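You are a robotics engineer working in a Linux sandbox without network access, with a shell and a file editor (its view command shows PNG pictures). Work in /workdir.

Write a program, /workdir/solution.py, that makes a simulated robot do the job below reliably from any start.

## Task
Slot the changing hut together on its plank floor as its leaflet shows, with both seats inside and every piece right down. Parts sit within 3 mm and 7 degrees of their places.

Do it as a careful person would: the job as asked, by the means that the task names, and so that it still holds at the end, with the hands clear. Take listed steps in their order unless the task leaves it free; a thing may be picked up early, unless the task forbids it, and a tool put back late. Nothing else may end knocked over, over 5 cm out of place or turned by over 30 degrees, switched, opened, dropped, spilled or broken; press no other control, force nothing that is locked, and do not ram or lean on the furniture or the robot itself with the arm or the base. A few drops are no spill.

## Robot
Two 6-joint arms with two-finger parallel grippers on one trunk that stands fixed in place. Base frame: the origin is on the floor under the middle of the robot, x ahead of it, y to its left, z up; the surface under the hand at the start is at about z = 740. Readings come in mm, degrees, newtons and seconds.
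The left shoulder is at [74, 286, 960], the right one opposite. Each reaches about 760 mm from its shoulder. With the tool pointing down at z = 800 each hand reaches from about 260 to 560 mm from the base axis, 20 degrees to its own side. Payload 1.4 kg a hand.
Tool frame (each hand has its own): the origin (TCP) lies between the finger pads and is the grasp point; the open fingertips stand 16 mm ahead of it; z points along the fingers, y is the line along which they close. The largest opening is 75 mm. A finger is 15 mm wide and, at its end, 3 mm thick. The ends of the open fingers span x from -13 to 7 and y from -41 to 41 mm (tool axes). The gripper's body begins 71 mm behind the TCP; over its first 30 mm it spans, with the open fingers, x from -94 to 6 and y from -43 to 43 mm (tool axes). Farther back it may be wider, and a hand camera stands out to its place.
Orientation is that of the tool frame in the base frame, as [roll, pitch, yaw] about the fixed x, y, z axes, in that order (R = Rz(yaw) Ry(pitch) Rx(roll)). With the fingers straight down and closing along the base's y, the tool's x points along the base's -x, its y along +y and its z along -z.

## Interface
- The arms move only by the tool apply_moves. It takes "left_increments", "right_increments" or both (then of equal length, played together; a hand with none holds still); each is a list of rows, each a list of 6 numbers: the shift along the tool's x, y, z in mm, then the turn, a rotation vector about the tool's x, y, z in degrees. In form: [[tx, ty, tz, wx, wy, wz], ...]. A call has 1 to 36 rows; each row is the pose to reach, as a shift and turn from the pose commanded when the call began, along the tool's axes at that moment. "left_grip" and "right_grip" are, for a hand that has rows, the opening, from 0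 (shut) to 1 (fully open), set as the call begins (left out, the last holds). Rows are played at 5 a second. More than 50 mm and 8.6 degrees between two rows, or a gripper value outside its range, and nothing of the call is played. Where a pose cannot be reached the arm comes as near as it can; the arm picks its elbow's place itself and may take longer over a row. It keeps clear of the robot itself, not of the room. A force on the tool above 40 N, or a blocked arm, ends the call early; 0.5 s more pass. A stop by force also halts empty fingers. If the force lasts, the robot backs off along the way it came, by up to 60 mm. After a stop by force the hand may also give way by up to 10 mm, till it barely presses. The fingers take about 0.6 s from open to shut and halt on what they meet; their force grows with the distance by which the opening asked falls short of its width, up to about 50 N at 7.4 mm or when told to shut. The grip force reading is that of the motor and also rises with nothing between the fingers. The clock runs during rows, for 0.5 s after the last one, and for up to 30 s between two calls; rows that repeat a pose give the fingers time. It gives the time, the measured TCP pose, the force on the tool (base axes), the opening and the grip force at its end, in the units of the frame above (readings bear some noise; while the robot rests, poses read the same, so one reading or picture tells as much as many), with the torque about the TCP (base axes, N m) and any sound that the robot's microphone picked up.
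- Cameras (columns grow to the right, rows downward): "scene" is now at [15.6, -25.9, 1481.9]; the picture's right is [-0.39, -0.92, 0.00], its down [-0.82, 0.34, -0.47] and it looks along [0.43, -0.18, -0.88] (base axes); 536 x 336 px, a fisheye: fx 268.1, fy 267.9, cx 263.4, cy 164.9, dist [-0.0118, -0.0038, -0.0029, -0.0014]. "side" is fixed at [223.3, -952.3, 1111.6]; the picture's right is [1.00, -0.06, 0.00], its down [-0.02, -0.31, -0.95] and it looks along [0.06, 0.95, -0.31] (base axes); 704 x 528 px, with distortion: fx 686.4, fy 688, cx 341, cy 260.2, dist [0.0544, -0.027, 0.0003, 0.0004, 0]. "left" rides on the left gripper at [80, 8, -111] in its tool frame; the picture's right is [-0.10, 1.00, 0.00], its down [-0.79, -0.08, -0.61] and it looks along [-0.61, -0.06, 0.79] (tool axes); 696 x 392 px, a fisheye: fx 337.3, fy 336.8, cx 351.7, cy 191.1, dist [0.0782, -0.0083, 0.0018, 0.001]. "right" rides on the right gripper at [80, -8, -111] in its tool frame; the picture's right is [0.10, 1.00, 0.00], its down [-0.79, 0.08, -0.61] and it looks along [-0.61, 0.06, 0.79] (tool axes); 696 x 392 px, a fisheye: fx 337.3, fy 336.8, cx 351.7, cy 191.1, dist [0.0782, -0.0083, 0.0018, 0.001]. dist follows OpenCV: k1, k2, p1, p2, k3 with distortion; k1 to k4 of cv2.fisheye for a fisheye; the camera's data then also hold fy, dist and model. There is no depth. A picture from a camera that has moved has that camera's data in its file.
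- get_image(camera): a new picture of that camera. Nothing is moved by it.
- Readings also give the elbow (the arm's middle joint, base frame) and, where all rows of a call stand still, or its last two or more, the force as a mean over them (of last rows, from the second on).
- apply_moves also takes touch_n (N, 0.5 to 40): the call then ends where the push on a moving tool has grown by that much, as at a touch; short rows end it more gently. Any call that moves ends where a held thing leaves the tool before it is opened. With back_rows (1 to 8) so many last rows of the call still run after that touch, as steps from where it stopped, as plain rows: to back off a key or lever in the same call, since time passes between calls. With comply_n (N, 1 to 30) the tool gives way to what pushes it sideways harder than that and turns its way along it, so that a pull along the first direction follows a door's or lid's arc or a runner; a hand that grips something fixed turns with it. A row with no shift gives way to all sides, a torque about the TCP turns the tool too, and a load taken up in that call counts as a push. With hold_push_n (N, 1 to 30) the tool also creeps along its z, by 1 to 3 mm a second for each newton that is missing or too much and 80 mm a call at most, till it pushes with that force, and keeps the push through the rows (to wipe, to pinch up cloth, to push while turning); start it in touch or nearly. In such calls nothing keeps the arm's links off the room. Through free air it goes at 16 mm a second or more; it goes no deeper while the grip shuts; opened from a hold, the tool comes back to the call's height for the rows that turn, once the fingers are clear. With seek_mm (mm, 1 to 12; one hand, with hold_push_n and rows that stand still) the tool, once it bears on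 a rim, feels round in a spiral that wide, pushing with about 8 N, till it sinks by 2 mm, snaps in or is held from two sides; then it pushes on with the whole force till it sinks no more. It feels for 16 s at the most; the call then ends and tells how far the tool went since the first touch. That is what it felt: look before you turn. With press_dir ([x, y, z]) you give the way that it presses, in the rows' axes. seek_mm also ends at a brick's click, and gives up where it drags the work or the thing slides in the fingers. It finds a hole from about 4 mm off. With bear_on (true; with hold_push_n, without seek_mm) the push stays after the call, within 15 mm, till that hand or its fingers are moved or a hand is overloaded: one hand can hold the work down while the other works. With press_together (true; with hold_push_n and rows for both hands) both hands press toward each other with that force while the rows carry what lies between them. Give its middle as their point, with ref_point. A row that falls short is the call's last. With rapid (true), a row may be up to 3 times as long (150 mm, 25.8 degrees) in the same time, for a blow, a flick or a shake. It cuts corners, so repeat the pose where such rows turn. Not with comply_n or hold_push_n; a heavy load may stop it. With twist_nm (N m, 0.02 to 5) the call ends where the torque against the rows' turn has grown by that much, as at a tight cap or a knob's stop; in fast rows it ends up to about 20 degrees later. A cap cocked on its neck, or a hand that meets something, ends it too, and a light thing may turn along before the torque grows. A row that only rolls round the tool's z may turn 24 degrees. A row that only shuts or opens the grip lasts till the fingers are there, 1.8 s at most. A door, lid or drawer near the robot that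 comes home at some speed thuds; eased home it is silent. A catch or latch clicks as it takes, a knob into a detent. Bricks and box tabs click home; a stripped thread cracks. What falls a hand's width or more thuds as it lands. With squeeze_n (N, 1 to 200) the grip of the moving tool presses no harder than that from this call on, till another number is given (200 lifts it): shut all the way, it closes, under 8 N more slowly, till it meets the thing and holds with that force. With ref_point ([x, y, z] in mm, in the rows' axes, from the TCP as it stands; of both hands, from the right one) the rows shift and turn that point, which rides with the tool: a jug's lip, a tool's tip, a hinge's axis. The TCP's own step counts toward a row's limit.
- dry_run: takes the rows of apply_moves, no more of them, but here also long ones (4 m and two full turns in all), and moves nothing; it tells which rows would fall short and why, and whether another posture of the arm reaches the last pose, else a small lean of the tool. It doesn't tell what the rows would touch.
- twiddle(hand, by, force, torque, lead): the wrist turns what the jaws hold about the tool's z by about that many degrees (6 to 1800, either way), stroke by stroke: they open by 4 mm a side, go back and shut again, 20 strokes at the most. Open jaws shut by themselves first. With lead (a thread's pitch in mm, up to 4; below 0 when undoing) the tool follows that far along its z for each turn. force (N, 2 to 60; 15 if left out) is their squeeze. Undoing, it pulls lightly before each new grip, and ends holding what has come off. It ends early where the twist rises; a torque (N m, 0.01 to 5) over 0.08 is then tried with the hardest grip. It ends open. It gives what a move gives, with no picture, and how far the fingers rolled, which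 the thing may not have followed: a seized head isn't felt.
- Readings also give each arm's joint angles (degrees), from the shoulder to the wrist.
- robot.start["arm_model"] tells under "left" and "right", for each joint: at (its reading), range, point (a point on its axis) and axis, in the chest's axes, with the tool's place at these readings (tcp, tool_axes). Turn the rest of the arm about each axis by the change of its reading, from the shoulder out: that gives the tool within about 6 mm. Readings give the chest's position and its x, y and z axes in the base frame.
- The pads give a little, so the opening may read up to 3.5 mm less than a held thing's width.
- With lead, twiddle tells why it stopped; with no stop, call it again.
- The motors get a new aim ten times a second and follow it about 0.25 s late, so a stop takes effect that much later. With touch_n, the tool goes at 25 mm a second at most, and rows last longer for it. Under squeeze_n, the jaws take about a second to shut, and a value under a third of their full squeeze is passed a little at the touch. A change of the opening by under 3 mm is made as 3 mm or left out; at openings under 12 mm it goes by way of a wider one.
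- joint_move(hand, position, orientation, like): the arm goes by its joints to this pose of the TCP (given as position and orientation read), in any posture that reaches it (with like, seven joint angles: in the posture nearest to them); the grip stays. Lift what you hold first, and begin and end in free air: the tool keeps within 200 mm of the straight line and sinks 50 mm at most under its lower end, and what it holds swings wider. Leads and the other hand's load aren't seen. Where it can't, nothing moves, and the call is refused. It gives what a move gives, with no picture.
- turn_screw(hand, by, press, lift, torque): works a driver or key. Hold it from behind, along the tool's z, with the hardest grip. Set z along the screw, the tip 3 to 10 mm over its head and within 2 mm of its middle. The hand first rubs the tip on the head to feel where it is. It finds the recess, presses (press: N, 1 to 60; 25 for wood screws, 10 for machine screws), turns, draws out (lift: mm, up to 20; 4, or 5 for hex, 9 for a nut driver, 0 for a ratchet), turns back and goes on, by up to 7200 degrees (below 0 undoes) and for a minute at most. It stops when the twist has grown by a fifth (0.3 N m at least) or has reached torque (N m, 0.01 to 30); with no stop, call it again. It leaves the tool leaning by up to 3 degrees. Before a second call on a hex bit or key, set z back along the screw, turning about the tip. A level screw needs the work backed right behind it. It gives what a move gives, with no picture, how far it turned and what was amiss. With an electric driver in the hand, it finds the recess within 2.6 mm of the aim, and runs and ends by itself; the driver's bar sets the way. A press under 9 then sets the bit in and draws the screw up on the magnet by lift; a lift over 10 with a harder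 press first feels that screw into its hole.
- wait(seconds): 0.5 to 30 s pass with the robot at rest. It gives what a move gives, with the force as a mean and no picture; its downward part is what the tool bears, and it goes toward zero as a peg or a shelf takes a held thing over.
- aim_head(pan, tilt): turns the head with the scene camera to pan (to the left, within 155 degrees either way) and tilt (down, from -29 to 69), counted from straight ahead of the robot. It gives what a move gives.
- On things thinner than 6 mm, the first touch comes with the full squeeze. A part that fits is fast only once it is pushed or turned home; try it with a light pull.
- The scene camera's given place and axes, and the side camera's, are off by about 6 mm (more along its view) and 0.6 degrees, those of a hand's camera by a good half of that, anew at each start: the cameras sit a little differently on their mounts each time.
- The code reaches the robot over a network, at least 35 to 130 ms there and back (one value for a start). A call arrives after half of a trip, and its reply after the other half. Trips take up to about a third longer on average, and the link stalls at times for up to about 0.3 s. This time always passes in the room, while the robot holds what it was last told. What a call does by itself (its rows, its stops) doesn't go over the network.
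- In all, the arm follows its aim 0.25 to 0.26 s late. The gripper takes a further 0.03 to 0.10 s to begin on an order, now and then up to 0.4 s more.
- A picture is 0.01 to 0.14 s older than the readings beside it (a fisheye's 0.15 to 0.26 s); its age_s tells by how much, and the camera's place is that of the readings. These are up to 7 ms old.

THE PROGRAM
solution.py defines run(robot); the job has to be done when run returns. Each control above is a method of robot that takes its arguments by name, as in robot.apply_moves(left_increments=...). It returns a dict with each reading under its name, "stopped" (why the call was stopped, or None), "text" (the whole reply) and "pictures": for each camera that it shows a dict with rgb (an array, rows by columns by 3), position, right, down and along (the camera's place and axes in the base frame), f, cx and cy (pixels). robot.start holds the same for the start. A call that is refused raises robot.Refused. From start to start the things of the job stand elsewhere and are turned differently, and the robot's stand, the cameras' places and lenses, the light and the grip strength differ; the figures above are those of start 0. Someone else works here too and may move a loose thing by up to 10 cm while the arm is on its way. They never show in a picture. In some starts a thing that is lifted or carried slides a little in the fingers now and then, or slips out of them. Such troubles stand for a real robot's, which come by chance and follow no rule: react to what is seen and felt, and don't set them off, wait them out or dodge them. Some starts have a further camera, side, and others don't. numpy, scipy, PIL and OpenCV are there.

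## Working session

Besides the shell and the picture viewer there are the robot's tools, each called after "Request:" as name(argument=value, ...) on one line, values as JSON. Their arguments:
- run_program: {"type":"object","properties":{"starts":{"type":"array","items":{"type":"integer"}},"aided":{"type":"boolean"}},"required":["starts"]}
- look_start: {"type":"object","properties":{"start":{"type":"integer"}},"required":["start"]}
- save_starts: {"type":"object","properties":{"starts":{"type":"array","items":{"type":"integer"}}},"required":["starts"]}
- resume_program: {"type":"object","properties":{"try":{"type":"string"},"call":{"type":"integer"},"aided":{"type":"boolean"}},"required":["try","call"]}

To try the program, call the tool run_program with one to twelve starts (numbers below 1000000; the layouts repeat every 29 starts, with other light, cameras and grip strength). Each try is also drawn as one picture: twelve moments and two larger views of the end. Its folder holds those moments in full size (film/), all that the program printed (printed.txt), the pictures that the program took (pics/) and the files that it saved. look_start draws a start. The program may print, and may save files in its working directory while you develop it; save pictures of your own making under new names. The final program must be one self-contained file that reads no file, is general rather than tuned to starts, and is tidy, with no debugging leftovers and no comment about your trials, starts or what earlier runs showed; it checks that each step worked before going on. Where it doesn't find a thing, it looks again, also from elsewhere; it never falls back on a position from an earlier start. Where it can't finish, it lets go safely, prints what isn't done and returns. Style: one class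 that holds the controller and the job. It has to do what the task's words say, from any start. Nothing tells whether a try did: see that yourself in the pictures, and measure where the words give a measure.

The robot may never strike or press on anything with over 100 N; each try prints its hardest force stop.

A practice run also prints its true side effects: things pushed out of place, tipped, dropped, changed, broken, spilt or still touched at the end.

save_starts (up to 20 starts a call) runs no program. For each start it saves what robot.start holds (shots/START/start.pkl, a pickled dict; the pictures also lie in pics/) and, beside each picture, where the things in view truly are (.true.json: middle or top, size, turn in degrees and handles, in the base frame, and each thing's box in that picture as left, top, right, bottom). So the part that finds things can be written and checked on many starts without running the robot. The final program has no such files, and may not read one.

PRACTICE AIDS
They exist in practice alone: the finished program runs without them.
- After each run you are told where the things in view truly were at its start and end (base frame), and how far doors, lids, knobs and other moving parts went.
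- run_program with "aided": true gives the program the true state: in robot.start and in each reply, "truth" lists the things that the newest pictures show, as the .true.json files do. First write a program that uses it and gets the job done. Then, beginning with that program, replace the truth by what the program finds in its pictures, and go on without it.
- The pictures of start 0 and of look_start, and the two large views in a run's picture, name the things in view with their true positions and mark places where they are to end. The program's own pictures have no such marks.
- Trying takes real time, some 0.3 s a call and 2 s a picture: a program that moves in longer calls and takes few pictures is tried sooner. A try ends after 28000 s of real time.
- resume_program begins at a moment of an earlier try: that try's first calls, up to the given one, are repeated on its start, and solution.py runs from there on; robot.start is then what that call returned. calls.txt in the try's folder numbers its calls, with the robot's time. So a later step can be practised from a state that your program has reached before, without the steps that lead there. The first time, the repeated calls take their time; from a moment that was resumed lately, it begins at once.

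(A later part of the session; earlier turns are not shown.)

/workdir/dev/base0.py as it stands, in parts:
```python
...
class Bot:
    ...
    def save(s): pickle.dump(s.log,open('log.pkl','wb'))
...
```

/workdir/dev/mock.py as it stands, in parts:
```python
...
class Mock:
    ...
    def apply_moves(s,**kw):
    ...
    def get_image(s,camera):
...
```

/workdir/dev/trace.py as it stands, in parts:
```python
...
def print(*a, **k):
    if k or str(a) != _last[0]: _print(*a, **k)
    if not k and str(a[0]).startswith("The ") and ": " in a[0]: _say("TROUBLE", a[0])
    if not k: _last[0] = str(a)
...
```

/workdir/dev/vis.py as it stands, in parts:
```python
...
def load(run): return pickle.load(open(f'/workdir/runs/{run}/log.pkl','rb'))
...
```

```bash
cd /workdir; cat dev/src/20_vision.py; cat dev/trace.py; cat dev/t.sh dev/tr.sh
```

```text
    # ------------------------------------------------------------ pictures

    def lens_of(self, camera, picture):
        """A camera's optics, with four rays for each pixel."""
        if camera not in self.lenses:
            height, width = picture["rgb"].shape[:2]
            lens = Record(poly=np.r_[np.asarray(picture["dist"])[3::-1], 1], size=(width, height),
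                          focal=np.array([picture["f"], picture["fy"]]), centre=np.array([picture["cx"], picture["cy"]]))
            row, column = np.mgrid[:2 * height, :2 * width]
            pixels = np.stack([column / 2 - .25 + (row % 2 - .5) / 4, row / 2 - .25 - (column % 2 - .5) / 4], -1)
            rays = unproject(lens, pixels).astype("f4")
            lens.ray_x, lens.ray_y = rays[..., 0].copy(), rays[..., 1].copy()
            self.lenses[camera] = lens
        return self.lenses[camera]

    @staticmethod
    def tones(rgb, blur):
        """Brightness and two colour contrasts on a log scale, which light and shade shift but don't stretch."""
        logs = np.log(cv2.GaussianBlur(rgb.astype("f4"), (0, 0), blur) + 25)
        return logs @ np.array([[.33, 1, .5], [.33, -1, .5], [.33, 0, -1]], "f4")

    @staticmethod
    def slopes(tones):
        return np.stack([cv2.Sobel(tones, -1, 1, 0) / 8, cv2.Sobel(tones, -1, 0, 1) / 8], -1)

    def view_of(self, camera, picture):
        reading = np.eye(4)
        axes = np.array([picture["right"], picture["down"], picture["along"]]).T
        reading[:3, :3], reading[:3, 3] = Rotation.from_matrix(axes).as_matrix(), picture["position"]
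        return Record(camera=camera, lens=self.lens_of(camera, picture), rgb=picture["rgb"], reading=reading,
                      tones=self.tones(picture["rgb"], .6), pose=None)

    @staticmethod
    def render(lens, camera_pose, things):
        """Draws (shape, pose) pairs. Gives the picture and, for each ray, 1 / depth and the thing it meets."""
        nearness = np.zeros(lens.ray_x.shape, "f4")
        label = np.zeros(lens.ray_x.shape, "i2")
        colours, owners = [TABLE], [-1]
        to_camera = inv(camera_pose)
        for index, (mesh, pose) in enumerate(things):
            seen = to_camera @ pose
            rims, normals = apply(seen, mesh.rims), mesh.normals @ seen[:3, :3].T
            offsets = (normals * rims[mesh.starts[:-1]]).sum(1)
            pixels = 2 * project(lens, rims)
            low, high = (f.reduceat(pixels, mesh.starts[:-1]) for f in (np.minimum, np.maximum))
            margin = 3 + (high - low).max(1, keepdims=True) ** 2 / 8000
            low, high = (np.clip(v, 0, 2 * np.array(lens.size)).astype(int) for v in (low - margin, high + margin))
            ahead = np.maximum.reduceat(rims[:, 2], mesh.starts[:-1]) > 5
            upness = mesh.normals @ pose[2, :3]
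            shaded = mesh.colours * np.interp(upness, (-1, 0, 1), (.4, .55, 1))[:, None]
            for i in np.flatnonzero((offsets < -1e-3) & ahead & (high > low).all(1)):
                window = np.s_[low[i, 1]:high[i, 1], low[i, 0]:high[i, 0]]
                x, y = lens.ray_x[window], lens.ray_y[window]
                corners = rims[mesh.starts[i]:mesh.starts[i + 1]:4].tolist()
                a, b, c = (normals[i] / offsets[i]).tolist()
                near = a * x + b * y + c
                hit = near > (0 if mesh.opening[i] else nearness[window])
                for (px, py, pz), (qx, qy, qz) in zip(corners, corners[1:] + corners[:1]):
                    hit &= (py * qz - pz * qy) * x + (pz * qx - px * qz) * y <= py * qx - px * qy
                np.copyto(nearness[window], 0 if mesh.opening[i] else near, where=hit)
                np.copyto(label[window], len(colours), where=hit)
                colours.append(shaded[i])
                owners.append(index)
        image = cv2.resize(np.array(colours).astype("u1")[label], lens.size, interpolation=cv2.INTER_AREA)
        return image, nearness, np.array(owners, "i1")[label]

    @staticmethod
    def profiles(tones, pixels, normals, reach):
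        """The change of the tones across edges, from -reach to reach pixels."""
        steps = np.arange(-reach - .5, reach + 1)[None, :, None] * normals[:, None] + pixels[:, None]
        along = normals[:, None, ::-1] * (1, -1)
        lines = sum(cv2.remap(tones, (steps + shift * along).astype("f4"), None, cv2.INTER_LINEAR,
                              borderMode=cv2.BORDER_REPLICATE) for shift in (-1, 0, 1))
        return np.diff(lines, axis=1) / 3

    def edges(self, view, bodies):
        """Points on the drawn edges of the bodies that have a weight, each with the profile it should show."""
        image, nearness, owner = self.render(view.lens, view.pose, [(b.shape, b.pose) for b in bodies])
        tones = self.tones(image, 1.0)
        slopes = self.slopes(tones)
        xx, xy, yy = (cv2.GaussianBlur((slopes[..., i] * slopes[..., j]).sum(2), (0, 0), 1.0)
                      for i, j in ((0, 0), (0, 1), (1, 1)))
        strength = np.sqrt((slopes ** 2).sum((2, 3)))
        straight = np.hypot(xx - yy, 2 * xy) > .6 * (xx + yy)
        height, width = strength.shape
        cells = (strength * straight)[:height // 4 * 4, :width // 4 * 4].reshape(height // 4, 4, -1, 4)
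        cells = cells.swapaxes(1, 2).reshape(height // 4, -1, 16)
        row, column = np.nonzero(cells.max(2) > .02)
        best = cells[row, column].argmax(1)
        row, column = 4 * row + best // 4, 4 * column + best % 4
        keep = (row > 4) & (row < height - 5) & (column > 4) & (column < width - 5)
        row, column = row[keep], column[keep]
        angle = np.arctan2(2 * xy[row, column], (xx - yy)[row, column]) / 2
        normals = np.stack([np.cos(angle), np.sin(angle)], 1)
        dx, dy = np.rint(normals).astype(int).T
        keep = strength[row, column] >= np.maximum(strength[row + dy, column + dx], strength[row - dy, column - dx])
        rows, columns = (np.stack([2 * v[:, None] + offset.ravel() for v, offset in
                                   zip((row, column), np.mgrid[-2:4, -2:4])]))
        near, owners = nearness[rows, columns], owner[rows, columns]
        body = owners[np.arange(len(row)), near.argmax(1)]
        weights = np.array([b.weight for b in bodies] + [0])
        masks = np.array([b.masks for b in bodies] + [False])
        masked = cv2.dilate(masks[owner[::2, ::2]].astype("u1"), np.ones((11, 11)))[row, column]
        keep &= (weights[body] > 0) & ((masked == 0) | masks[body])
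        own = (owners == body[:, None]) & (near > .97 * near.max(1, keepdims=True))
        depth = own.sum(1) / ((near * own).sum(1) + 1e-9)
        pixels, normals, body = np.stack([column, row], 1)[keep].astype(float), normals[keep], body[keep]
        found = Record(body=body, pixels=pixels, normals=normals, weight=weights[body], image=image,
                       points=apply(view.pose, unproject(view.lens, pixels) * depth[keep, None]), expected=None)
        if len(body):
            found.expected = self.profiles(tones, pixels, normals, 3)
            found.slope = np.einsum("nij,nj->ni", slopes[row, column][keep], normals)
        return found

    def matches(self, view, pixels, normals, expected, reach):
        """For each edge and each shift across it: how well its profile fits there, and the exact shift."""
        windows = np.lib.stride_tricks.sliding_window_view(self.profiles(view.tones, pixels, normals, reach + 4), 7, 1)
        expected = expected * np.hanning(11)[2:-2, None]
        size = norm(expected, axis=(1, 2))[:, None] + 1e-9
        overlap = np.einsum("nsck,nkc->ns", windows, expected) / size
        likeness = overlap / np.sqrt(np.einsum("nsck,nsck->ns", windows, windows) + (.35 * size) ** 2 + .02 ** 2)
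        before, peak, after = overlap[:, :-2], overlap[:, 1:-1], overlap[:, 2:]
        quality = np.where((peak >= before) & (peak > after), np.clip(likeness[:, 1:-1], 0, 1) ** 3, 0)
        fraction = np.clip((after - before) / (2 * np.maximum(2 * peak - before - after, 1e-6)), -.5, .5)
        return quality, np.arange(-reach, reach + 1) + fraction

    @staticmethod
    def align(quality, places, rates, weight, state):
        """The change of the unknowns that lays the edges on their matches, heeding ever nearer matches only."""
        change = np.zeros(len(state))
        for width in np.geomspace(.35 * quality.shape[1], .8, 10):
            belief = quality * np.exp(-.5 * ((places - (rates @ change)[:, None]) / width) ** 2)
            total = belief.sum(1)
            trust = weight * total / (total + .08) * belief.max(1) ** .3 / max(width, 1) ** 2
            information = rates.T @ (rates * trust[:, None]) + np.eye(len(state))
            change = np.linalg.solve(information, rates.T @ (trust * (belief * places).sum(1) / (total + 1e-9)) - state)
        misses = places - (rates @ change)[:, None]
        return change, information, (quality * np.exp(-.5 * (misses / 1.2) ** 2)).max(1)

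    @staticmethod
    def motion(view, found, bodies, unknowns):
        """How the edge points move in the picture with each unknown, in pixels for each of its sigmas."""
        to_camera = inv(view.pose)
        seen = apply(to_camera, found.points)
        flow = np.stack([project(view.lens, seen + step) - project(view.lens, seen - step)
                         for step in np.eye(3) / 2], -1) @ to_camera[:3, :3]
        columns = []
        for unknown in unknowns:
            moves = [any(b is m for m in unknown.moves) for b in bodies]
            sign = np.array(moves, float)[found.body] - any(view is m for m in unknown.moves)
            arm = found.points - unknown.pose[:3, 3]
            axes = unknown.pose[:3, :3].T
            shifts = np.concatenate([np.tile(axes, (len(arm), 1, 1)), np.radians(np.cross(axes, arm[:, None]))], 1)
            columns.append(sign[:, None, None] * (flow @ shifts.swapaxes(1, 2)) @ unknown.spread)
        return np.concatenate(columns, 2)

    def search(self, view, found, motion, state):
        """Tries a grid of larger steps along the least certain directions, refines the best ones, and picks one."""
        odds = found.weight * np.minimum(norm(found.slope, axis=1), .1) ** 2
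        chosen = np.random.default_rng(0).choice(len(odds), min(len(odds), 400), False, odds / odds.sum())
        motion, pixels, normals = motion[chosen], found.pixels[chosen], found.normals[chosen]
        _, gains, directions = np.linalg.svd(motion.reshape(-1, motion.shape[2]) / np.sqrt(len(motion)), False)
        gains, directions = gains[:4], directions[:4]
        cell = 2.
        while np.prod(2 * np.floor(3 * gains / cell) + 1) > 9000:
            cell *= 1.1
        counts = np.floor(3 * gains / cell).astype(int)
        grid = np.stack(np.meshgrid(*[np.arange(-n, n + 1) * cell / (g + 1e-9) for n, g in zip(counts, gains)],
                                    indexing="ij"), -1).reshape(-1, len(gains))
        grid = grid[norm(grid, axis=1) <= 3.3]
        steps = grid @ directions
        slopes = self.slopes(self.tones(view.rgb, .9))
        slopes /= np.sqrt((slopes ** 2).sum((2, 3), keepdims=True) + .03 ** 2)
        field = cv2.GaussianBlur(slopes.reshape(*slopes.shape[:2], 6), (0, 0), cell / 3)
        wanted = (found.slope[chosen, :, None] * normals[:, None]).reshape(-1, 6).astype("f4")
        wanted /= np.sqrt((wanted ** 2).sum(1, keepdims=True) + .03 ** 2)
        spots = np.rint(pixels + np.einsum("nij,hj->hni", motion, steps, optimize=True)).astype(int)
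        spots = np.clip(spots, 0, np.array(view.lens.size) - 1)
        scores = np.einsum("hnc,nc->h", field[spots[..., 1], spots[..., 0]], wanted)
        scores *= 1 - .02 * ((steps + state) ** 2).sum(1)
        rates, weight = np.einsum("ni,nij->nj", normals, motion), found.weight[chosen]
        results = []
        while len(results) < 14 and scores.max() > -np.inf:
            best = scores.argmax()
            scores[norm((grid - grid[best]) * gains, axis=1) < 1.5 * cell] = -np.inf
            step = steps[best]
            for reach in (int(cell) + 3, 3):
                matched = self.matches(view, pixels + motion @ step, normals, found.expected[chosen], reach)
                change, _, support = self.align(*matched, rates, weight, state + step)
                step = step + change
            results.append((support.mean() * (1 - .01 * ((step + state) ** 2).sum()), step))
        return max(results, key=lambda result: result[0])[1]

    def fit(self, views, unknowns, wide=False, passes=(6, 3)):
        """Moves cameras and bodies, within the unknowns' spreads, till the drawing lies on the pictures.

        views are (view, bodies) pairs. Each body is left with the share of its edges that were found (score),
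        each unknown with what it has moved (step) and the spread that remains (left).
        """
        ends = np.cumsum([u.spread.shape[1] for u in unknowns])
        state = np.zeros(ends[-1])
        information = np.eye(len(state))

        def advance(change):
            state[:] += change
            for unknown, part in zip(unknowns, np.split(change, ends[:-1])):
                shift = nudged(unknown.pose, unknown.spread @ part) @ inv(unknown.pose)
                for thing in [unknown] + unknown.moves:
                    thing.pose = shift @ thing.pose

        for view, bodies in views[:wide]:
            found = self.edges(view, bodies)
            if len(found.body) > 5:
                advance(self.search(view, found, self.motion(view, found, bodies, unknowns), state))
        for reach in passes:
            sets = [(view, bodies, self.edges(view, bodies)) for view, bodies in views]
            for view, bodies, found in sets:
                view.drawing = found.image
                for body in bodies:
                    body.score, body.count = 0, 0
            sets = [s for s in sets if len(s[2].body)]
            if not sets:
                break
            rates = np.vstack([np.einsum("ni,nij->nj", f.normals, self.motion(v, f, b, unknowns)) for v, b, f in sets])
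            matched = [self.matches(v, f.pixels, f.normals, f.expected, reach) for v, _, f in sets]
            weight = np.concatenate([f.weight for _, _, f in sets])
            change, information, support = self.align(*map(np.vstack, zip(*matched)), rates, weight, state)
            advance(change)
            good = support > .08
            names = np.concatenate([np.array([id(b) for b in bodies])[f.body] for _, bodies, f in sets])
            for body in (b for _, bodies, _ in sets for b in bodies):
                body.count = int((names == id(body)).sum())
                body.score = good[names == id(body)].sum() / max(body.count, 1)
        covariance = inv(information)
        for unknown, part in zip(unknowns, np.split(np.arange(len(state)), ends[:-1])):
            unknown.step = unknown.spread @ state[part]
            unknown.left = unknown.spread @ np.linalg.cholesky(covariance[np.ix_(part, part)])

    @staticmethod
    def unknown(pose, spread, *moves):
        """A shift and turn along the axes of pose, of these cameras and bodies, with its sigmas."""
        spread = np.asarray(spread, float)
        return Record(pose=pose, spread=np.diag(spread) if spread.ndim == 1 else spread, moves=list(moves))


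# ---- development tracing
import time as _time, pickle as _pickle, copy as _copy, traceback as _tb
np.set_printoptions(precision=1, suppress=True, linewidth=200, floatmode="fixed")
_T = Record(f=None, log=[], t=0, t0=_time.time(), truth=None, pics=[], depth=0)
def _say(*a):
    print(f"[{_T.t:5.0f}|{_time.time()-_T.t0:4.0f}]", *a, file=_T.f, flush=True)
class _Robot:
    def __init__(s, r): s.r = r; s.start = r.start; s.Refused = r.Refused; s.n = 0
    def __getattr__(s, name):
        def call(**k):
            r = getattr(s.r, name)(**k); s.n += 1
            _T.t = r.get("time", _T.t)
            if r.get("truth"): _T.truth = r["truth"]
            if name == "get_image":
                p = r["pictures"][k["camera"]]
                _T.pics.append(({a: b for a, b in p.items() if a != "rgb"}, cv2.imencode(".png", p["rgb"])[1] if not hasattr(s.r, "mock") else cv2.imencode(".jpg", p["rgb"])[1]))
            else:
                _T.last = r
                _T.log.append(dict(kind="call", n=s.n, name=name, args=k, r={a: b for a, b in r.items() if a not in ("pictures", "truth", "text")}))
                if r.get("stopped") or "out of reach" in r["text"] or "sound" in r["text"]:
                    _say("  !!", s.n, r.get("stopped"), [x for x in r["text"].split("\n") if "reach" in x or "sound" in x])
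            return r
        return call
_AK = ("angles", "aim", "gap", "errors", "doubt", "rest_error", "seen", "mount", "hold", "tool")
def _state(b):
    return dict(base=b.base, parts=[(p.pose, p.loose, p.seen, [g.copy() for g in p.goals]) for p in b.parts],
                arms=[dict({k: getattr(a, k) for k in _AK}, part=[i for i, p in enumerate(b.parts) if p is a.part]) for a in b.arms])
def _wrap(name, after=None, before=None):
    f = getattr(HutBuilder, name)
    def g(self, *a, **k):
        x = before(self, *a, **k) if before else None
        r = f(self, *a, **k)
        if after: after(self, r, x, *a, **k)
        return r
    setattr(HutBuilder, name, g)
def _ang(T):
    yaw, p, r = Rotation.from_matrix(T[:3, :3] @ np.diag([-1, 1, -1])).as_euler("ZYX", degrees=True)
    return f"{T[:3,3]} y{yaw:.0f} p{-p:.0f} r{r:.0f}"
def _b_look(b, arms, part=None, spread=None, improve=True):
    _T.log.append(dict(kind="look", n=b.robot.n, pic=len(_T.pics), state=_state(b), arms=[a.name for a in arms], spread=spread, improve=improve,
                       part=[i for i, p in enumerate(b.parts) if p is part]))
    _T.scores = []
    return [a.tool for a in arms], part and part.pose, [a.hold for a in arms], len(_T.log) - 1
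def _a_look(b, views, x, arms, part=None, spread=None, improve=True):
    s = f"  look#{x[3]} c{b.robot.n} " + " ".join(f"{a.name[0]}{'' if v.found else '?'} {sc} {six(inv(t) @ a.tool)}" for a, v, t, sc in zip(arms, views, x[0], _T.scores))
    if part:
        s += f" | {part.score:.2f}/{part.count}"
        held = [(a, h) for a, h in zip(arms, x[2]) if a.part is part]
        s += f" inhand {six(held[0][0].hold @ inv(held[0][1]))}" if held else f" moved {six(inv(x[1]) @ part.pose)}"
        if getattr(_T, "move", None): s += f" togoal {six(inv(_T.move.goal) @ part.pose)}"
    _say(s)
_wrap("look", _a_look, _b_look)
_wrap("find_hand", lambda b, r, x, *a: _T.scores.append(f"{b.board.score:.2f}/{b.board.count},{b.floor.score:.2f}/{b.floor.count}" + (f",R{b.parts[-2].score:.2f}/{b.parts[-2].count}" if b.parts[-2].weight >= 1 else "")))
def _a_plan(b, m, x, part):
    _T.move = m
    _say(f"PLAN c{b.robot.n} {part.name} {m.arm.name} final={any(m.goal is g for g in part.goals)} cost {m.grip.cost:.1f} w{m.grip.width} from {_ang(part.pose @ m.grip.pose)} to {_ang(m.goal @ m.grip.pose)} ({_time.time()-x:.1f}s)")
_wrap("plan", _a_plan, lambda *a: _time.time())
_wrap("way_to_watch", lambda b, r, x, m: _say("  vantage", r and _ang(b.posture(b.other(m.arm), r[-1]).tool), f"({_time.time()-x:.1f}s)"), lambda *a: _time.time())
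_wrap("route", lambda b, r, x, arm, q, *o: o or _say(f"  route {arm.name} ->", _ang(b.posture(arm, q).tool), r and f"top {max(b.posture(arm, a).tool[2,3] for a in r):.0f}", f"({_time.time()-x:.1f}s)"), lambda *a: _time.time())
def _a_move(tag):
    def f(b, r, x, arm, *a, **k):
        s = f"    {tag} c{b.robot.n} e{arm.angles[2]:.0f} off {difference(b.posture(arm, arm.aim).tool, arm.tool)[:3]} F {np.array(_T.last[arm.name + '_wrist_force'])}"
        if arm.part: s += f" togoal {six(inv(_T.move.goal) @ arm.part.pose)}"
        _say(s)
    return f
_wrap("shake", _a_move("shake"))
_wrap("glide", _a_move("glide"))
_wrap("fingers", lambda b, r, x, arm, gap, **k: gap == 0 and _say(f"  shut c{b.robot.n} gap {arm.gap}"))
_wrap("find_board", lambda b, r, x: _say("floor", six(inv(b.base))))
_wrap("find_camera", lambda b, r, x, arm: _say("mount", arm.name, arm.mounted, arm.mount[:3, 3]))
_wrap("spot", lambda b, r, x, part, arm, view: _say("  spot", part.name, part.seen and six(part.pose)))
_wrap("put", None, lambda b, m, *a: setattr(_T, "move", m))
_wrap("find", None, lambda b, part: _say("FIND", part.name))
_wrap("opening", lambda b, r, x, *a: _say("    opening", r))
def _dev_build(b):
    install = b.install
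    def go(part):
        t = _T.t
        if b.sits(part) or hasattr(part, 'hopeless'): return
        try: install(part); _say("DONE", part.name, round(_T.t - t), "floor", six(b.floor.pose))
        except Trouble as e:
            _say("FAILED", part.name); print("FAILED", part.name)
            part.hopeless = True
            if any(a.part for a in b.arms): raise
    b.install = go
    b.build()
_print, _last = print, [None]
def print(*a, **k):
    if k or str(a) != _last[0]: _print(*a, **k)
    if not k and str(a[0]).startswith("The ") and ": " in a[0]: _say("TROUBLE", a[0])
    if not k: _last[0] = str(a)
def run(robot):
    _T.f = open("trace.txt", "w")
    b = HutBuilder(_Robot(robot))
    try:
        (globals().get("dev_run") or _dev_build)(b)
    finally:
        import resource; _say("END rss", resource.getrusage(resource.RUSAGE_SELF).ru_maxrss // 1024)
        _pickle.dump(dict(log=_T.log, pics=_T.pics, start={k: v for k, v in robot.start.items()}, end=_state(b)), open("log.pkl", "wb"))
_wrap("grasp", None, lambda b, m: (setattr(_T, "move", m), hasattr(m, "goal") or (setattr(m, "goal", m.source), _say("PULL", _ang(m.source @ m.grip.pose)))))
_wrap("get_bearings", None, lambda b: _say("BEARINGS"))
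_wrap("centre", None, lambda b, *a: _say("  centre"))
#!/bin/sh
# t.sh RUN T0 T1 [DROP]: a compact trace between two sim times
awk -v a=$2 -v b=$3 '{t=substr($0,2,5)+0} t>=a&&t<=b' /workdir/runs/$1/trace.txt | grep -v -E "opening|${4:-vantage|route}" | sed -E 's/^\[ *([0-9]+)\|[ 0-9]*\]/\1/; s/  +/ /g; s/\[ /[/g; s/ ([lr]\??) ([0-9.\/,R]+) \[[^]]*\]/ \1 \2/g; s/ F \[[^]]*\]//; s/ \([0-9.]+s\)//; s/-0\.0/0/g; s/\b0\.0\b/0/g; s/\b0\././g' | cut -c1-${5:-190}
#!/bin/sh
# tr.sh RUN FROM TO: a compact piece of a trace, between two patterns
awk "/$2/{p=1} p{print} p&&/$3/{exit}" /workdir/runs/$1/trace.txt | grep -v "opening" | sed -E 's/^\[ *([0-9]+)\|[ 0-9]*\]/\1/; s/  +/ /g; s/\[ /[/g; s/ ([lr]\??) ([0-9.\/,R]+) \[[^]]*\]/ \1 \2/g' | cut -c1-${4:-230}
```

```bash
cd /workdir; ls runs | tail -30; ls runs/022_start46; python3 - <<'E'
import pickle
L=pickle.load(open('runs/022_start46/log.pkl','rb'))
print(len(L)); print(L[0].keys() if isinstance(L[0],dict) else L[0])
for e in L[:3]:
    print({k:(str(v)[:200]) for k,v in e.items()})
E
```

```text
016_start39
016_start40
016_start54
016_start58
017_start30
017_start32
018_start34
018_start35
018_start42
018_start43
018_start47
018_start52
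018_start55
018_start59
018_start67
018_start69
019_start0
019_start34
020_start42
020_start67
021_start34
021_start67
022_start42
022_start43
022_start45
022_start46
022_start48
022_start52
022_start67
022_start69
calls.txt
film
film.png
log.pkl
pics
printed.txt
solution.py
trace.txt
4Traceback (most recent call last):
  File "<stdin>", line 3, in <module>
KeyError: 0
```

```bash
cd /workdir; cat runs/022_start46/printed.txt | head -30; sed -n '355,385p' runs/022_start46/calls.txt | cut -c1-220; python3 - <<'E'
import pickle, numpy as np
np.set_printoptions(precision=1,suppress=True,linewidth=200)
L=pickle.load(open('runs/022_start46/log.pkl','rb'))['log']
for e in L:
    if e['kind']=='call' and 364<=e['n']<=384:
        a=e['args']; r=e['r']
        side='left' if 'left_increments' in a or a.get('hand')=='left' else 'right'
        rows=a.get(side+'_increments')
        print(e['n'],e['name'],side,len(rows) if rows else '', np.array(rows[-1]) if rows else '', round(r['time'],1), r[side+'_position'], r[side+'_joint angles'], r['stopped'])
E
```

```text
The gable: it does not sit right.
The doorway wall: the work board or the plank floor has moved.
The purple door: the left arm stopped short (stopped in row 2 (left hand): the force on the tool passed its limit at 55 N (the readings are from after the stop); the commanded pose is now the measured one).
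The fence: it does not slip in.
Traceback (most recent call last):
  File "solution.py", line 496, in install
    self.put(move)
    ~~~~~~~~^^^^^^
  File "solution.py", line 1677, in g
    r = f(self, *a, **k)
  File "solution.py", line 633, in put
    self.enter(arm, goal, eyes, *guide)
    ~~~~~~~~~~^^^^^^^^^^^^^^^^^^^^^^^^^
  File "solution.py", line 697, in enter
    raise Trouble("it does not slip in")
RuntimeError: it does not slip in

During handling of the above exception, another exception occurred:

Traceback (most recent call last):
  File "solution.py", line 1741, in run
    (globals().get("dev_run") or _dev_build)(b)
    ~~~~~~~~~~~~~~~~~~~~~~~~~~~~~~~~~~~~~~~~^^^
  File "solution.py", line 1731, in _dev_build
    b.build()
    ~~~~~~~^^
355 933.5 s get_image
356 933.6 s get_image
357 936.1 s apply_moves
358 937.5 s apply_moves
359 940.5 s apply_moves
360 940.6 s get_image
361 940.7 s get_image
362 949.0 s apply_moves
363 959.0 s apply_moves
364 965.2 s apply_moves
365 969.7 s apply_moves
366 969.8 s get_image
367 973.6 s apply_moves
368 976.4 s apply_moves
369 979.4 s apply_moves
370 982.2 s apply_moves
371 984.9 s apply_moves
372 987.8 s apply_moves
373 990.0 s apply_moves
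374 992.8 s apply_moves
375 994.8 s apply_moves
376 997.6 s apply_moves
377 1001.5 s apply_moves
378 1002.7 s apply_moves
379 1003.9 s apply_moves
380 1004.7 s joint_move
381 1005.9 s apply_moves
382 1008.5 s apply_moves
383 1012.2 s apply_moves
384 1018.9 s apply_moves
385 1019.0 s get_image
364 apply_moves right 27 [ 312.9   98.2 -256.5   47.1   -2.9  119.2] 965.2 [271.7, -447.2, 1037.4] [-34.5, -14.8, 0.0, 105.1, 65.1, 90.6, -0.1] None
365 apply_moves left 19 [ 225.  -276.7   83.2   14.    10.2   34.4] 969.7 [346.6, 105.3, 828.2] [34.9, 14.3, 0.0, 125.8, 17.3, 99.3, 31.5] None
367 apply_moves left 10 [ 3.   2.5 41.7  0.1  0.4  0.2] 973.6 [356.8, 108.0, 787.3] [33.4, 22.4, 0.0, 126.3, 9.5, 98.5, 29.9] None
368 apply_moves left 11 [ 1.7  0.6 18.1 -0.   0.   0. ] 976.4 [359.4, 106.7, 783.8] [33.3, 23.8, 0.0, 125.1, 9.8, 98.5, 29.8] None
369 apply_moves left 12 [ 32.1  10.  -47.7   0.3   0.1  -0.1] 979.4 [316.0, 120.7, 798.5] [35.7, 13.4, 0.0, 135.8, 9.3, 99.4, 32.3] None
370 apply_moves left 11 [ 1.6  0.7 18.1 -0.   0.   0. ] 982.2 [321.0, 120.4, 785.7] [35.3, 16.4, 0.0, 136.0, 5.7, 99.3, 31.6] None
371 apply_moves left 10 [  6.2   1.4 -39.6   0.2   0.   -0.1] 984.9 [306.6, 118.5, 821.3] [37.0, 7.1, 0.0, 137.1, 12.6, 99.5, 33.7] None
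372 apply_moves left 11 [ 1.6  0.7 18.1 -0.   0.   0. ] 987.8 [307.9, 121.7, 800.7] [36.5, 11.6, 0.0, 137.7, 9.0, 99.5, 32.8] None
373 apply_moves left 8 [ -0.1   1.3 -27.1   0.1  -0.   -0. ] 990.0 [302.1, 121.6, 829.6] [37.1, 4.7, 0.0, 137.5, 14.7, 99.5, 33.7] None
374 apply_moves left 11 [ 1.6  0.7 18.1 -0.1  0.   0. ] 992.8 [305.0, 124.0, 809.2] [36.4, 8.9, 0.0, 138.5, 10.2, 99.5, 32.7] None
375 apply_moves left 7 [ -0.7  -0.  -21.    0.1  -0.   -0. ] 994.8 [296.7, 124.6, 828.7] [37.2, 4.0, 0.0, 138.2, 15.4, 99.5, 33.8] None
376 apply_moves left 11 [ 1.6  0.7 18.1 -0.1  0.   0. ] 997.6 [302.3, 124.5, 811.4] [36.7, 8.1, 0.0, 138.6, 11.0, 99.6, 33.0] None
377 apply_moves left 3 [0. 0. 0. 0. 0. 0.] 1001.5 [302.1, 126.5, 811.4] [36.7, 8.1, 0.0, 138.6, 11.4, 100.1, 32.9] None
378 apply_moves left 3 [0. 0. 0. 0. 0. 0.] 1002.7 [302.0, 126.3, 811.4] [36.8, 8.1, 0.0, 138.6, 11.4, 100.1, 32.9] None
379 apply_moves left 2 [-43.2 -14.8  60.3   2.   -9.2  -0.2] 1003.9 [308.3, 126.6, 809.8] [36.2, 10.4, 0.0, 135.8, 13.5, 100.2, 31.0] stopped in row 2 (left hand): the force on the tool passed its limit at 55 N (the readings are from after the stop); the commanded pose is now the measured one
380 joint_move left   1004.7 [308.0, 126.2, 810.0] [36.3, 10.4, 0.0, 135.7, 13.5, 100.1, 31.0] None
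381 apply_moves left 3 [0. 0. 0. 0. 0. 0.] 1005.9 [308.0, 126.2, 810.0] [36.3, 10.4, 0.0, 135.7, 13.5, 100.1, 31.0] None
382 apply_moves left 10 [-97.8   6.1  10.6  -2.3  -1.8  -1.1] 1008.5 [401.4, 126.4, 836.7] [28.5, 21.0, 0.0, 114.2, 22.9, 99.9, 25.0] None
383 apply_moves right 3 [0. 0. 0. 0. 0. 0.] 1012.2 [272.1, -447.9, 1038.0] [-34.5, -14.8, 0.0, 105.0, 65.1, 90.6, 0.0] None
384 apply_moves right 30 [ 106.5  429.3   76.6  -76.8   -9.  -119.8] 1018.9 [460.9, -60.2, 917.8] [21.8, 41.7, 0.0, 64.5, 69.2, 49.9, -83.9] None
```

```bash
cd /workdir; dev/t.sh 022_start46 945 1030 "vantage" 260; grep -n "!!" runs/022_start46/trace.txt | cut -c1-250
```

```text
949 DONE doorway wall 354 floor [2.1 .6 0 0 0 -.1]
949 PLAN c362 purple door left final=False cost .7 w3 from [-55.0 220.0 44.0] y0 p10 r0 to [60.0 220.0 43.0] y0 p10 r0
959 route right -> [-88.1 -366.9 277.0] y-38 p25 r0 top 277
965 route left -> [-65.4 220.0 103.1] y0 p10 r-0 top 269
970 look#307 c366 l .97/238,.99/765 | .93/110 moved [.3 -.1 .3 -.2 .4 0] togoal [-114.7 -.1 1.3 -.2 .4 0]
974 glide c367 e126 off [56.6 -17.6 -42.6]
976 glide c368 e125 off [56.3 -18.9 -28.2]
979 glide c369 e136 off [55.5 -17.8 -51.3]
982 glide c370 e136 off [57.5 -18.1 -46.2]
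985 glide c371 e137 off [58.9 -23.1 -48.0]
988 glide c372 e138 off [57.2 -20.0 -50.1]
990 glide c373 e137 off [57.9 -22.4 -48.1]
993 glide c374 e138 off [57.8 -20.1 -50.1]
995 glide c375 e138 off [54.0 -20.2 -51.2]
998 glide c376 e139 off [56.6 -20.3 -50.4]
1002 shut c377 gap 2.9
1003 shut c378 gap 2.3
1004 !! 379 stopped in row 2 (left hand): the force on the tool passed its limit at 55 N (the readings are from after the stop); the commanded pose is now the measured one []
1005 TROUBLE The purple door: the left arm stopped short (stopped in row 2 (left hand): the force on the tool passed its limit at 55 N (the readings are from after the stop); the commanded pose is now the measured one).
1006 shut c381 gap 2.3
1006 route left -> [44.2 220.0 68.7] y0 p19 r-0 top 87
1019 look#326 c386 r .99/249,.74/31 l .99/389,.98/402 | .81/120 inhand [-1.4 0 -2.1 -.2 4.9 0] togoal [-21.9 -1.9 28.8 -.1 5.5 .1]
1023 glide c387 e116 off [-1.0 -.7 -.5] togoal [-1.3 -.8 24.5 -.1 .4 -.3]
1026 glide c388 e119 off [-.6 -.3 -.6] togoal [-.6 -.3 1.4 -.1 0 -.2]
296:[ 1004|2069]   !! 379 stopped in row 2 (left hand): the force on the tool passed its limit at 55 N (the readings are from after the stop); the commanded pose is now the measured one []
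```

```bash
cd /workdir; python3 - <<'E'
import pickle, numpy as np
np.set_printoptions(precision=1,suppress=True,linewidth=220)
L=pickle.load(open('runs/022_start46/log.pkl','rb'))['log']
last=[None,None]
for e in L:
    if e['kind']=='look':
        for i,a in enumerate(e['state']['arms']):
            d=a['aim']-a['angles']
            if e['n']>200 and (last[i] is None or np.abs(d-last[i]).max()>.8) : print(e['n'],'LR'[i],d)
            last[i]=d
E
```

```text
208 R [ 0.   1.6  0.9 -1.1  1.  -0.3]
213 R [-0.  -0.2 -0.2  0.  -0.1  0.1]
223 R [-0.   0.6  0.5 -0.8 -0.  -0.1]
228 R [-0.  -0.5  0.1 -0.1 -0.1 -0.1]
243 L [ 0.1  0.6  1.  11.7 -0.4  0.1]
252 L [ 2.4 -5.6 -5.9 19.7 -4.5  3.8]
252 R [-0.6 -0.4  0.3 -0.2 -0.8 -0.1]
258 L [ 0.7 -4.5 -9.7 23.8 -1.7  1.4]
263 R [-0.4  2.   1.8 -2.6 -0.4 -1.1]
268 R [-0.1 -0.7  0.1 -0.4 -0.1  0. ]
280 R [-0.2  2.2  1.2 -2.2 -0.4 -0.5]
285 R [-0.   0.1 -0.6  0.6 -0.2 -0.1]
292 R [-0.1  1.6  1.3 -1.3  0.8 -0.7]
297 R [-0.1 -0.1 -0.3  0.4  0.4 -0.2]
306 R [-0.1  2.   0.8 -0.6  1.3 -0.7]
311 R [-0.  -0.5 -0.2  1.1  1.6 -0. ]
318 R [-0.2  1.6  1.3 -0.9  1.6 -0.9]
323 R [-0.1 -0.4 -0.1  0.2  0.3 -0.1]
330 R [-0.1  1.9  0.8 -0.8  1.3 -0.8]
335 R [ 0.  -0.2 -0.4  0.3  0.2 -0.1]
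345 R [-0.1  0.9  0.5 -1.4  0.2 -0.6]
359 R [-0.1 -0.6 -0.2 -0.2  0.1  0. ]
365 L [ 1.5 -9.  -1.3 19.6 -2.2  2.1]
384 L [-0.  -0.  -0.1 -0.2  0.3 -0.3]
384 R [-0.3 -0.2 -0.9 -0.  -0.5 -0.2]
394 L [-0.  -0.5 -0.  -0.1  0.2 -0.2]
399 R [-0.6 -0.3 -0.1 -0.1 -0.5  0.2]
419 L [-0.1 -0.7  0.2 -0.3  0.1 -0.3]
434 L [ 0.1  0.2 -0.2 -0.  -0.1 -0.3]
444 L [ 0.1 -0.5 -0.1 -0.2  0.1 -0.3]
450 R [-0.5 -0.2 -0.9  0.2  0.6 -0.1]
463 R [-0.4 -0.3 -0.1 -0.7  0.2 -0.1]
468 R [-0.7  2.1  0.8 -3.3 -0.1  0.4]
473 R [-0.3 -0.7 -0.4 -0.   0.3 -0.1]
480 R [-0.3  0.8 -0.  -0.7  0.   0.2]
485 R [-0.3 -0.4 -0.7  0.3  0.5  0.1]
490 R [-0.4 -0.5 -0.6  0.1 -0.5 -0.3]
493 R [-0.4 -0.5 -0.7 -0.1  0.3  0.1]
514 R [-0.3  2.4  1.1 -4.4 -0.5 -0.8]
519 R [-0.1 -0.5 -0.2 -0.3  0.1  0.1]
526 R [-0.3  2.2  1.1 -4.1 -0.  -0.6]
531 R [-0.1 -0.6 -0.5  0.1  0.3  0.1]
538 R [-0.3  2.5  1.2 -4.4 -0.4 -0.5]
543 R [-0.1 -0.5 -0.4 -0.   0.1  0.1]
550 R [-0.   2.1  1.2 -4.1 -0.  -0.3]
555 R [-0.4 -0.5 -0.7  0.1  0.   0. ]
562 R [-0.4  2.6  1.  -4.4  0.1 -0.6]
567 R [-0.3 -0.5 -0.6  0.1  0.  -0. ]
574 R [-0.3  2.6  1.  -4.6 -0.3 -0.3]
579 R [-0.3 -0.5 -0.2 -0.1  0.2  0.1]
588 R [-0.5  3.2  1.3 -5.5 -0.7 -0.6]
597 R [-0.3 -0.5 -0.6  0.2  0.   0.1]
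602 R [-0.4  2.5  0.9 -4.5 -0.2 -0.6]
609 R [-0.3 -0.6 -0.5  0.1  0.1 -0.2]
615 R [-0.4  2.5  0.9 -4.2 -0.4 -0.6]
620 R [-0.1 -0.1 -0.5  0.1  0.3  0.2]
629 R [-0.3  2.1  0.8 -3.8 -0.3 -0.2]
634 R [-0.4 -0.  -0.7  0.   0.1  0.3]
643 R [-0.5  2.2  0.9 -4.1 -0.7 -0.4]
650 R [-0.4 -0.5 -0.5  0.2  0.   0.1]
659 R [-0.5  2.2  0.8 -3.9 -0.3 -0.4]
666 R [-0.4 -0.3 -0.6  0.2  0.1 -0. ]
675 R [-0.4  2.2  0.8 -4.  -0.3 -0.3]
682 R [-0.4 -0.3 -0.3 -0.1  0.2  0.2]
691 R [-0.5  2.1  1.  -3.9 -0.7 -0.3]
```

```bash
cd /workdir; python3 - <<'E'
import pickle, numpy as np
np.set_printoptions(precision=1,suppress=True,linewidth=220)
L=pickle.load(open('runs/022_start46/log.pkl','rb'))['log']
for e in L:
    if e['kind']=='call' and 232<=e['n']<=262:
        a=e['args']; r=e['r']
        side='left' if 'left_increments' in a or a.get('hand')=='left' else 'right'
        rows=a.get(side+'_increments')
        print(e['n'],e['name'],side,len(rows) if rows else '', np.array(rows[-1]) if rows else '', round(r['time'],1), r[side+'_position'], r[side+'_joint angles'], r[side+'_wrist_force'], r['stopped'])
    if e['kind']=='look' and 232<=e['n']<=262:
        print('   look', e['state']['arms'][0]['aim'], e['state']['arms'][0]['angles'])
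E
dev/t.sh 022_start46 590 700 "zzz" 200
```

```text
232 apply_moves right 3 [-0. -0.  0.  0.  0.  0.] 609.6 [431.4, -73.0, 887.9] [31.1, 36.1, 0.0, 76.8, 59.5, 76.1, -60.0] [2.3, 1.2, -0.1] None
233 apply_moves right 13 [239.    9.3 -55.1   0.1   0.5  -0.2] 612.8 [428.0, -317.1, 873.8] [-2.8, 25.6, 0.0, 96.3, 60.3, 74.9, -95.3] [-1.5, -0.3, -1.4] None
   look [-35. -15. 105.  65.  90.   0.] [-35.  -15.1 105.4  64.9  90.3  -0.1]
235 apply_moves right 10 [ 0.8  0.7 42.2  0.5  0.   0.1] 616.6 [429.1, -308.0, 836.2] [-1.4, 27.7, 0.0, 102.3, 50.6, 74.8, -93.7] [-2.6, -0.2, -0.3] None
236 apply_moves right 11 [ 0.2 -0.  18.2 -0.  -0.   0. ] 619.4 [430.7, -303.8, 817.9] [-0.8, 29.7, 0.0, 103.9, 46.7, 74.8, -92.8] [-0.8, -0.3, 0.3] None
237 apply_moves right 3 [ 0.  0. -0.  0.  0.  0.] 623.1 [430.7, -303.7, 818.0] [-0.7, 29.7, 0.0, 103.9, 46.7, 74.8, -92.8] [-0.5, -1.0, 0.5] None
238 apply_moves right 3 [ 0.  0. -0.  0.  0.  0.] 624.3 [430.8, -303.7, 818.0] [-0.7, 29.7, 0.0, 103.9, 46.7, 74.8, -92.8] [-0.3, -0.4, -0.3] None
239 apply_moves right 1 [ 1.8  0.   0.4 -0.1  0.4  0.2] 625.1 [430.8, -303.9, 818.0] [-0.8, 29.7, 0.0, 103.9, 46.7, 74.8, -92.8] [0.0, 0.6, -0.2] None
240 apply_moves right 8 [ -7.4  -0.3 -27.2   0.    0.   -0. ] 627.4 [429.9, -303.4, 842.8] [-0.7, 27.3, 0.0, 101.2, 52.0, 74.8, -92.9] [1.3, -1.2, -0.5] None
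241 apply_moves right 22 [-262.    69.8  -19.6   -1.2   -0.4   -0.1] 632.8 [349.8, -58.2, 931.8] [39.4, 21.6, 0.0, 88.6, 61.2, 77.1, -52.0] [-1.2, -0.6, -0.2] None
242 apply_moves left 3 [ 0. -0.  0.  0.  0.  0.] 635.9 [270.7, 448.9, 1037.2] [-35.0, -15.1, 0.0, 105.4, 64.8, 90.2, -0.1] [0.6, -0.9, -0.7] None
243 apply_moves left 30 [  47.4 -486.    69.8   71.2  -19.8  121.3] 642.5 [583.5, 27.2, 982.1] [20.9, 57.7, 0.0, 26.0, 67.6, 51.9, -82.8] [-14.1, 1.6, -6.0] None
   look [ 21.   58.2  27.   79.4  51.6 -82.7] [ 20.9  57.6  26.   67.7  51.9 -82.8]
   look [ 21.   58.2  27.   79.4  51.6 -82.7] [ 20.9  57.6  26.   67.7  51.9 -82.8]
248 apply_moves left 30 [ 151.  -342.2 -321.6  -71.2   19.8 -121.3] 654.8 [301.5, 437.8, 975.3] [-34.3, -17.3, 0.0, 123.1, 43.8, 83.5, 4.3] [3.2, 2.9, 2.0] None
249 apply_moves right 28 [ 344.    97.  -204.2   44.5   -5.9  119.4] 661.3 [272.6, -448.3, 1038.5] [-34.4, -14.5, 0.0, 104.6, 65.2, 90.8, 0.1] [2.9, -0.6, 1.1] None
250 aim_head right   662.4 [272.7, -448.1, 1038.4] [-34.3, -14.5, 0.0, 104.6, 65.2, 90.8, 0.1] [1.5, -0.6, 0.3] None
252 apply_moves left 21 [ 292.9 -305.5   -0.3   21.    10.1   53.3] 678.1 [276.8, 29.6, 869.7] [53.2, 10.3, 0.0, 119.7, 28.4, 101.2, 29.0] [2.4, -1.9, 0.3] None
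   look [ 55.5   4.6 113.8  48.1  96.7  32.8] [ 53.2  10.2 119.7  28.4 101.2  29. ]
254 apply_moves right 3 [0. 0. 0. 0. 0. 0.] 680.3 [272.4, -448.0, 1038.2] [-34.4, -14.6, 0.0, 104.7, 65.2, 90.8, 0.1] [0.6, -0.5, 0.9] None
255 apply_moves left 21 [  74.4  384.8 -159.8  -21.   -10.1  -53.3] 685.2 [302.0, 438.6, 982.7] [-34.2, -18.3, 0.0, 122.5, 44.0, 83.8, 4.3] [-0.8, 0.5, 2.2] None
256 apply_moves right 28 [ 193.6  371.5   27.5  -50.5    2.4 -115.6] 692.0 [347.6, -51.3, 928.3] [38.2, 19.2, 0.0, 93.2, 55.5, 72.6, -50.2] [0.9, 1.0, 0.8] None
257 apply_moves left 3 [0. 0. 0. 0. 0. 0.] 695.4 [301.2, 438.6, 981.8] [-34.3, -18.3, 0.0, 122.6, 44.0, 83.7, 4.2] [0.5, 0.6, 2.2] None
258 apply_moves left 30 [ 227.3 -246.8  -16.3   73.8  -14.4  122. ] 702.1 [282.2, 109.4, 912.7] [28.4, -13.6, 0.0, 137.8, 30.2, 54.5, -76.3] [-2.4, 0.9, 0.8] None
   look [ 29.1 -18.1 128.1  54.   52.8 -74.9] [ 28.4 -13.6 137.8  30.2  54.5 -76.3]
261 apply_moves right 6 [ 3.  -0.6  0.8  0.1  2.5 -0.5] 705.8 [349.1, -53.7, 927.2] [38.7, 20.2, 0.0, 91.8, 57.1, 74.4, -51.2] [-0.7, -0.5, -0.5] None
262 apply_moves right 16 [10.8 -0.2 31.4 -0.   0.   0. ] 709.7 [349.1, -56.3, 909.4] [38.7, 20.2, 0.0, 95.9, 52.6, 75.3, -50.9] [-0.9, 0.8, 8.3] None
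595 DONE plain wall 124 floor [.4 -1.4 0 0 0 -.2]
595 PLAN c231 doorway wall right final=True cost 2.3 w3 from [68.0 -225.0 60.0] y90 p15 r0 to [-9.6 18.6 73.0] y90 p15 r0
610 route right -> [68.0 -240.5 118.0] y90 p15 r-0 top 130
613 look#200 c234 r 1.00/297,.96/149 | .71/126 moved [0 -.6 0 -.4 0 -.3] togoal [-243.7 -79.6 -13.0 -.4 0 0]
617 glide c235 e102 off [-1.5 -1.2 -.2]
619 glide c236 e104 off [0 -1.7 -.9]
623 shut c237 gap 2.9
624 shut c238 gap 2.3
627 glide c240 e101 off [-.9 .2 -3.4] togoal [-243.4 -78.2 11.6 .1 0 0]
627 route right -> [-9.8 17.5 172.2] y90 p15 r-0 top 240
633 vantage [182.0 136.5 188.3] y-107 p41 r5
642 look#210 c245 l? .09/294,.11/334 r .92/330,.98/252 | .30/464 inhand [0 0 0 0 0 0] togoal [-1.3 2.3 98.6 .8 -.1 .3]
642 look#211 c247 l? .20/313,.29/328 r .93/332,.97/251 | .62/399 inhand [4.7 -.3 -4.2 .4 6.5 -1.0] togoal [-15.3 .3 103.8 .3 6.4 1.2]
655 TROUBLE The doorway wall: the work board or the plank floor has moved.
655 BEARINGS
655 route right -> [-91.6 -365.7 277.0] y-38 p25 r0 top 277
662 floor [358.8 -79.1 760.2 -.1 .1 .1]
662 route left -> [-124.7 147.0 147.9] y-20 p10 r-0 top 268
678 look#216 c253 l .97/311,.99/947
680 shut c254 gap 2.3
680 route left -> [-84.4 514.8 267.5] y38 p20 r-3 top 268
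685 route right -> [-10.0 24.0 169.9] y89 p21 r1 top 277
692 vantage [-119.2 217.8 188.4] y-105 p40 r-0
```

```bash
cd /workdir; python3 - <<'E'
import pickle, numpy as np
L=pickle.load(open('runs/022_start46/log.pkl','rb'))['log']
e=[e for e in L if e['kind']=='call' and e['n']==243][0]
rows=e['args']['left_increments']
open('solution.py','w').write(f'''
def run(robot):
    rows={rows!r}
    print(robot.dry_run(left_increments=rows)["text"])
    r=robot.apply_moves(left_increments=rows)
    print(r["text"])
    robot.get_image(camera="scene")
    robot.get_image(camera="left")
    try: robot.get_image(camera="side")
    except Exception as e: print(e)
''')
E
sed -n '240,246p' runs/022_start46/calls.txt; head -3 runs/022_start46/calls.txt
```

```text
240 627.4 s apply_moves
241 632.8 s apply_moves
242 635.9 s apply_moves
243 642.5 s apply_moves
244 642.6 s get_image
245 642.7 s get_image
246 645.7 s get_image
1 5.0 s apply_moves
2 8.4 s apply_moves
3 9.8 s aim_head
```

Request:
resume_program(try="022_start46", call=242)

```text
start 46: the program ran to its end; ended at 643 s after 5 calls; force stops 0; side effects: hut front is still touched; picture: runs/023_start46/film.png
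truly, at the start (base frame, mm): cabin seat middle [209.0, -211.0, 760.0], turned 146.0 degrees; cabin seat middle [224.0, -415.0, 760.0], turned 0.0 degrees; striped gable middle [420.0, 90.0, 809.0], turned 0.0 degrees; striped gable middle [420.0, 140.0, 809.0], turned 0.0 degrees; striped gable middle [420.0, 190.0, 809.0], turned 0.0 degrees; plain cabin wall middle [475.0, -325.0, 787.0], turned -90.0 degrees; doorway wall middle [428.0, -325.0, 787.0], turned -90.0 degrees; pink cabin door middle [305.0, 90.0, 783.0], turned 0.0 degrees; purple cabin door middle [305.0, 140.0, 783.0], turned 0.0 degrees; picket fence middle [225.0, 100.0, 772.0], turned -90.0 degrees; picket fence middle [225.0, 190.0, 772.0], turned -90.0 degrees; cabin roof middle [322.0, -325.0, 776.0], turned -90.0 degrees; pennant flag middle [305.0, 225.0, 779.0], turned 90.0 degrees; plank floor middle [360.0, -80.0, 754.0], turned -90.0 degrees; hut work board middle [340.0, -80.0, 750.0], turned -90.0 degrees; changing hut leaflet middle [647.0, 18.0, 873.0], turned -97.0 degrees
truly, at the end (base frame, mm): cabin seat middle [410.0, -46.0, 765.0], turned -91.0 degrees; cabin seat middle [410.0, -115.0, 765.0], turned -90.0 degrees; striped gable middle [390.0, -150.0, 811.0], turned 0.0 degrees; striped gable middle [390.0, -80.0, 811.0], turned 0.0 degrees; striped gable middle [390.0, -10.0, 811.0], turned 0.0 degrees; plain cabin wall middle [430.0, -80.0, 800.0], turned -90.0 degrees; doorway wall middle [348.0, -80.0, 899.0], turned -90.0 degrees; pink cabin door middle [305.0, 90.0, 783.0], turned 0.0 degrees; purple cabin door middle [305.0, 140.0, 783.0], turned 0.0 degrees; picket fence middle [225.0, 100.0, 772.0], turned -90.0 degrees; picket fence middle [225.0, 190.0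, 772.0], turned -90.0 degrees; cabin roof middle [322.0, -325.0, 776.0], turned -90.0 degrees; pennant flag middle [305.0, 226.0, 778.0], turned 90.0 degrees; changing hut leaflet middle [647.0, 18.0, 873.0], turned -97.0 degrees; plank floor middle [360.0, -80.0, 754.0], turned -90.0 degrees; hut work board middle [340.0, -80.0, 750.0], turned -90.0 degrees
every row is in reach
time: 642.6
left_position: [585.4, 26.2, 983.6]
left_orientation: [148.7, 36.5, 55.4]
left_wrist_force: [-14.0, 2.1, -7.6]
left_wrist_torque: [-0.46, -1.44, 0.04]
left_finger_gap: 75.0
left_grip_force: 0.1
left_joint angles: [20.9, 57.9, 0.0, 25.4, 67.5, 52.0, -82.8]
left_elbow: [287.8, 213.1, 1100.0]
right_position: [350.1, -58.4, 931.8]
right_orientation: [178.9, 15.4, -87.9]
right_wrist_force: [-1.4, 0.0, -0.2]
right_wrist_torque: [-0.01, -0.02, -0.09]
right_finger_gap: 2.3
right_grip_force: 54.3
right_joint angles: [39.3, 21.6, 0.0, 88.6, 61.2, 77.1, -52.0]
right_elbow: [150.9, -226.0, 1205.0]
left joints allow a turn about the tool's z of: [30.0, 0.0]
chest position: [0.2, 0.0, 959.8]
chest axes: [[1.0, 0.0, 0.0], [0.0, 1.0, 0.0], [0.0, 0.0, 1.0]]
head pan, tilt: [0.1, 68.8]
```

```bash
cd /workdir; ls runs/023_start46/pics; python3 - <<'E'
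from PIL import Image
import glob
fs=sorted(glob.glob('runs/023_start46/pics/*.png'))
print(fs)
ims=[Image.open(f) for f in fs[-3:]]
W=sum(i.width for i in ims); H=max(i.height for i in ims)
o=Image.new('RGB',(W,H)); x=0
for i in ims: o.paste(i,(x,0)); x+=i.width
o.save('/tmp/v.png')
E
```

```text
288_scene.json
288_scene.png
289_left.json
289_left.png
290_side.json
290_side.png
['runs/023_start46/pics/288_scene.png', 'runs/023_start46/pics/289_left.png', 'runs/023_start46/pics/290_side.png']
```

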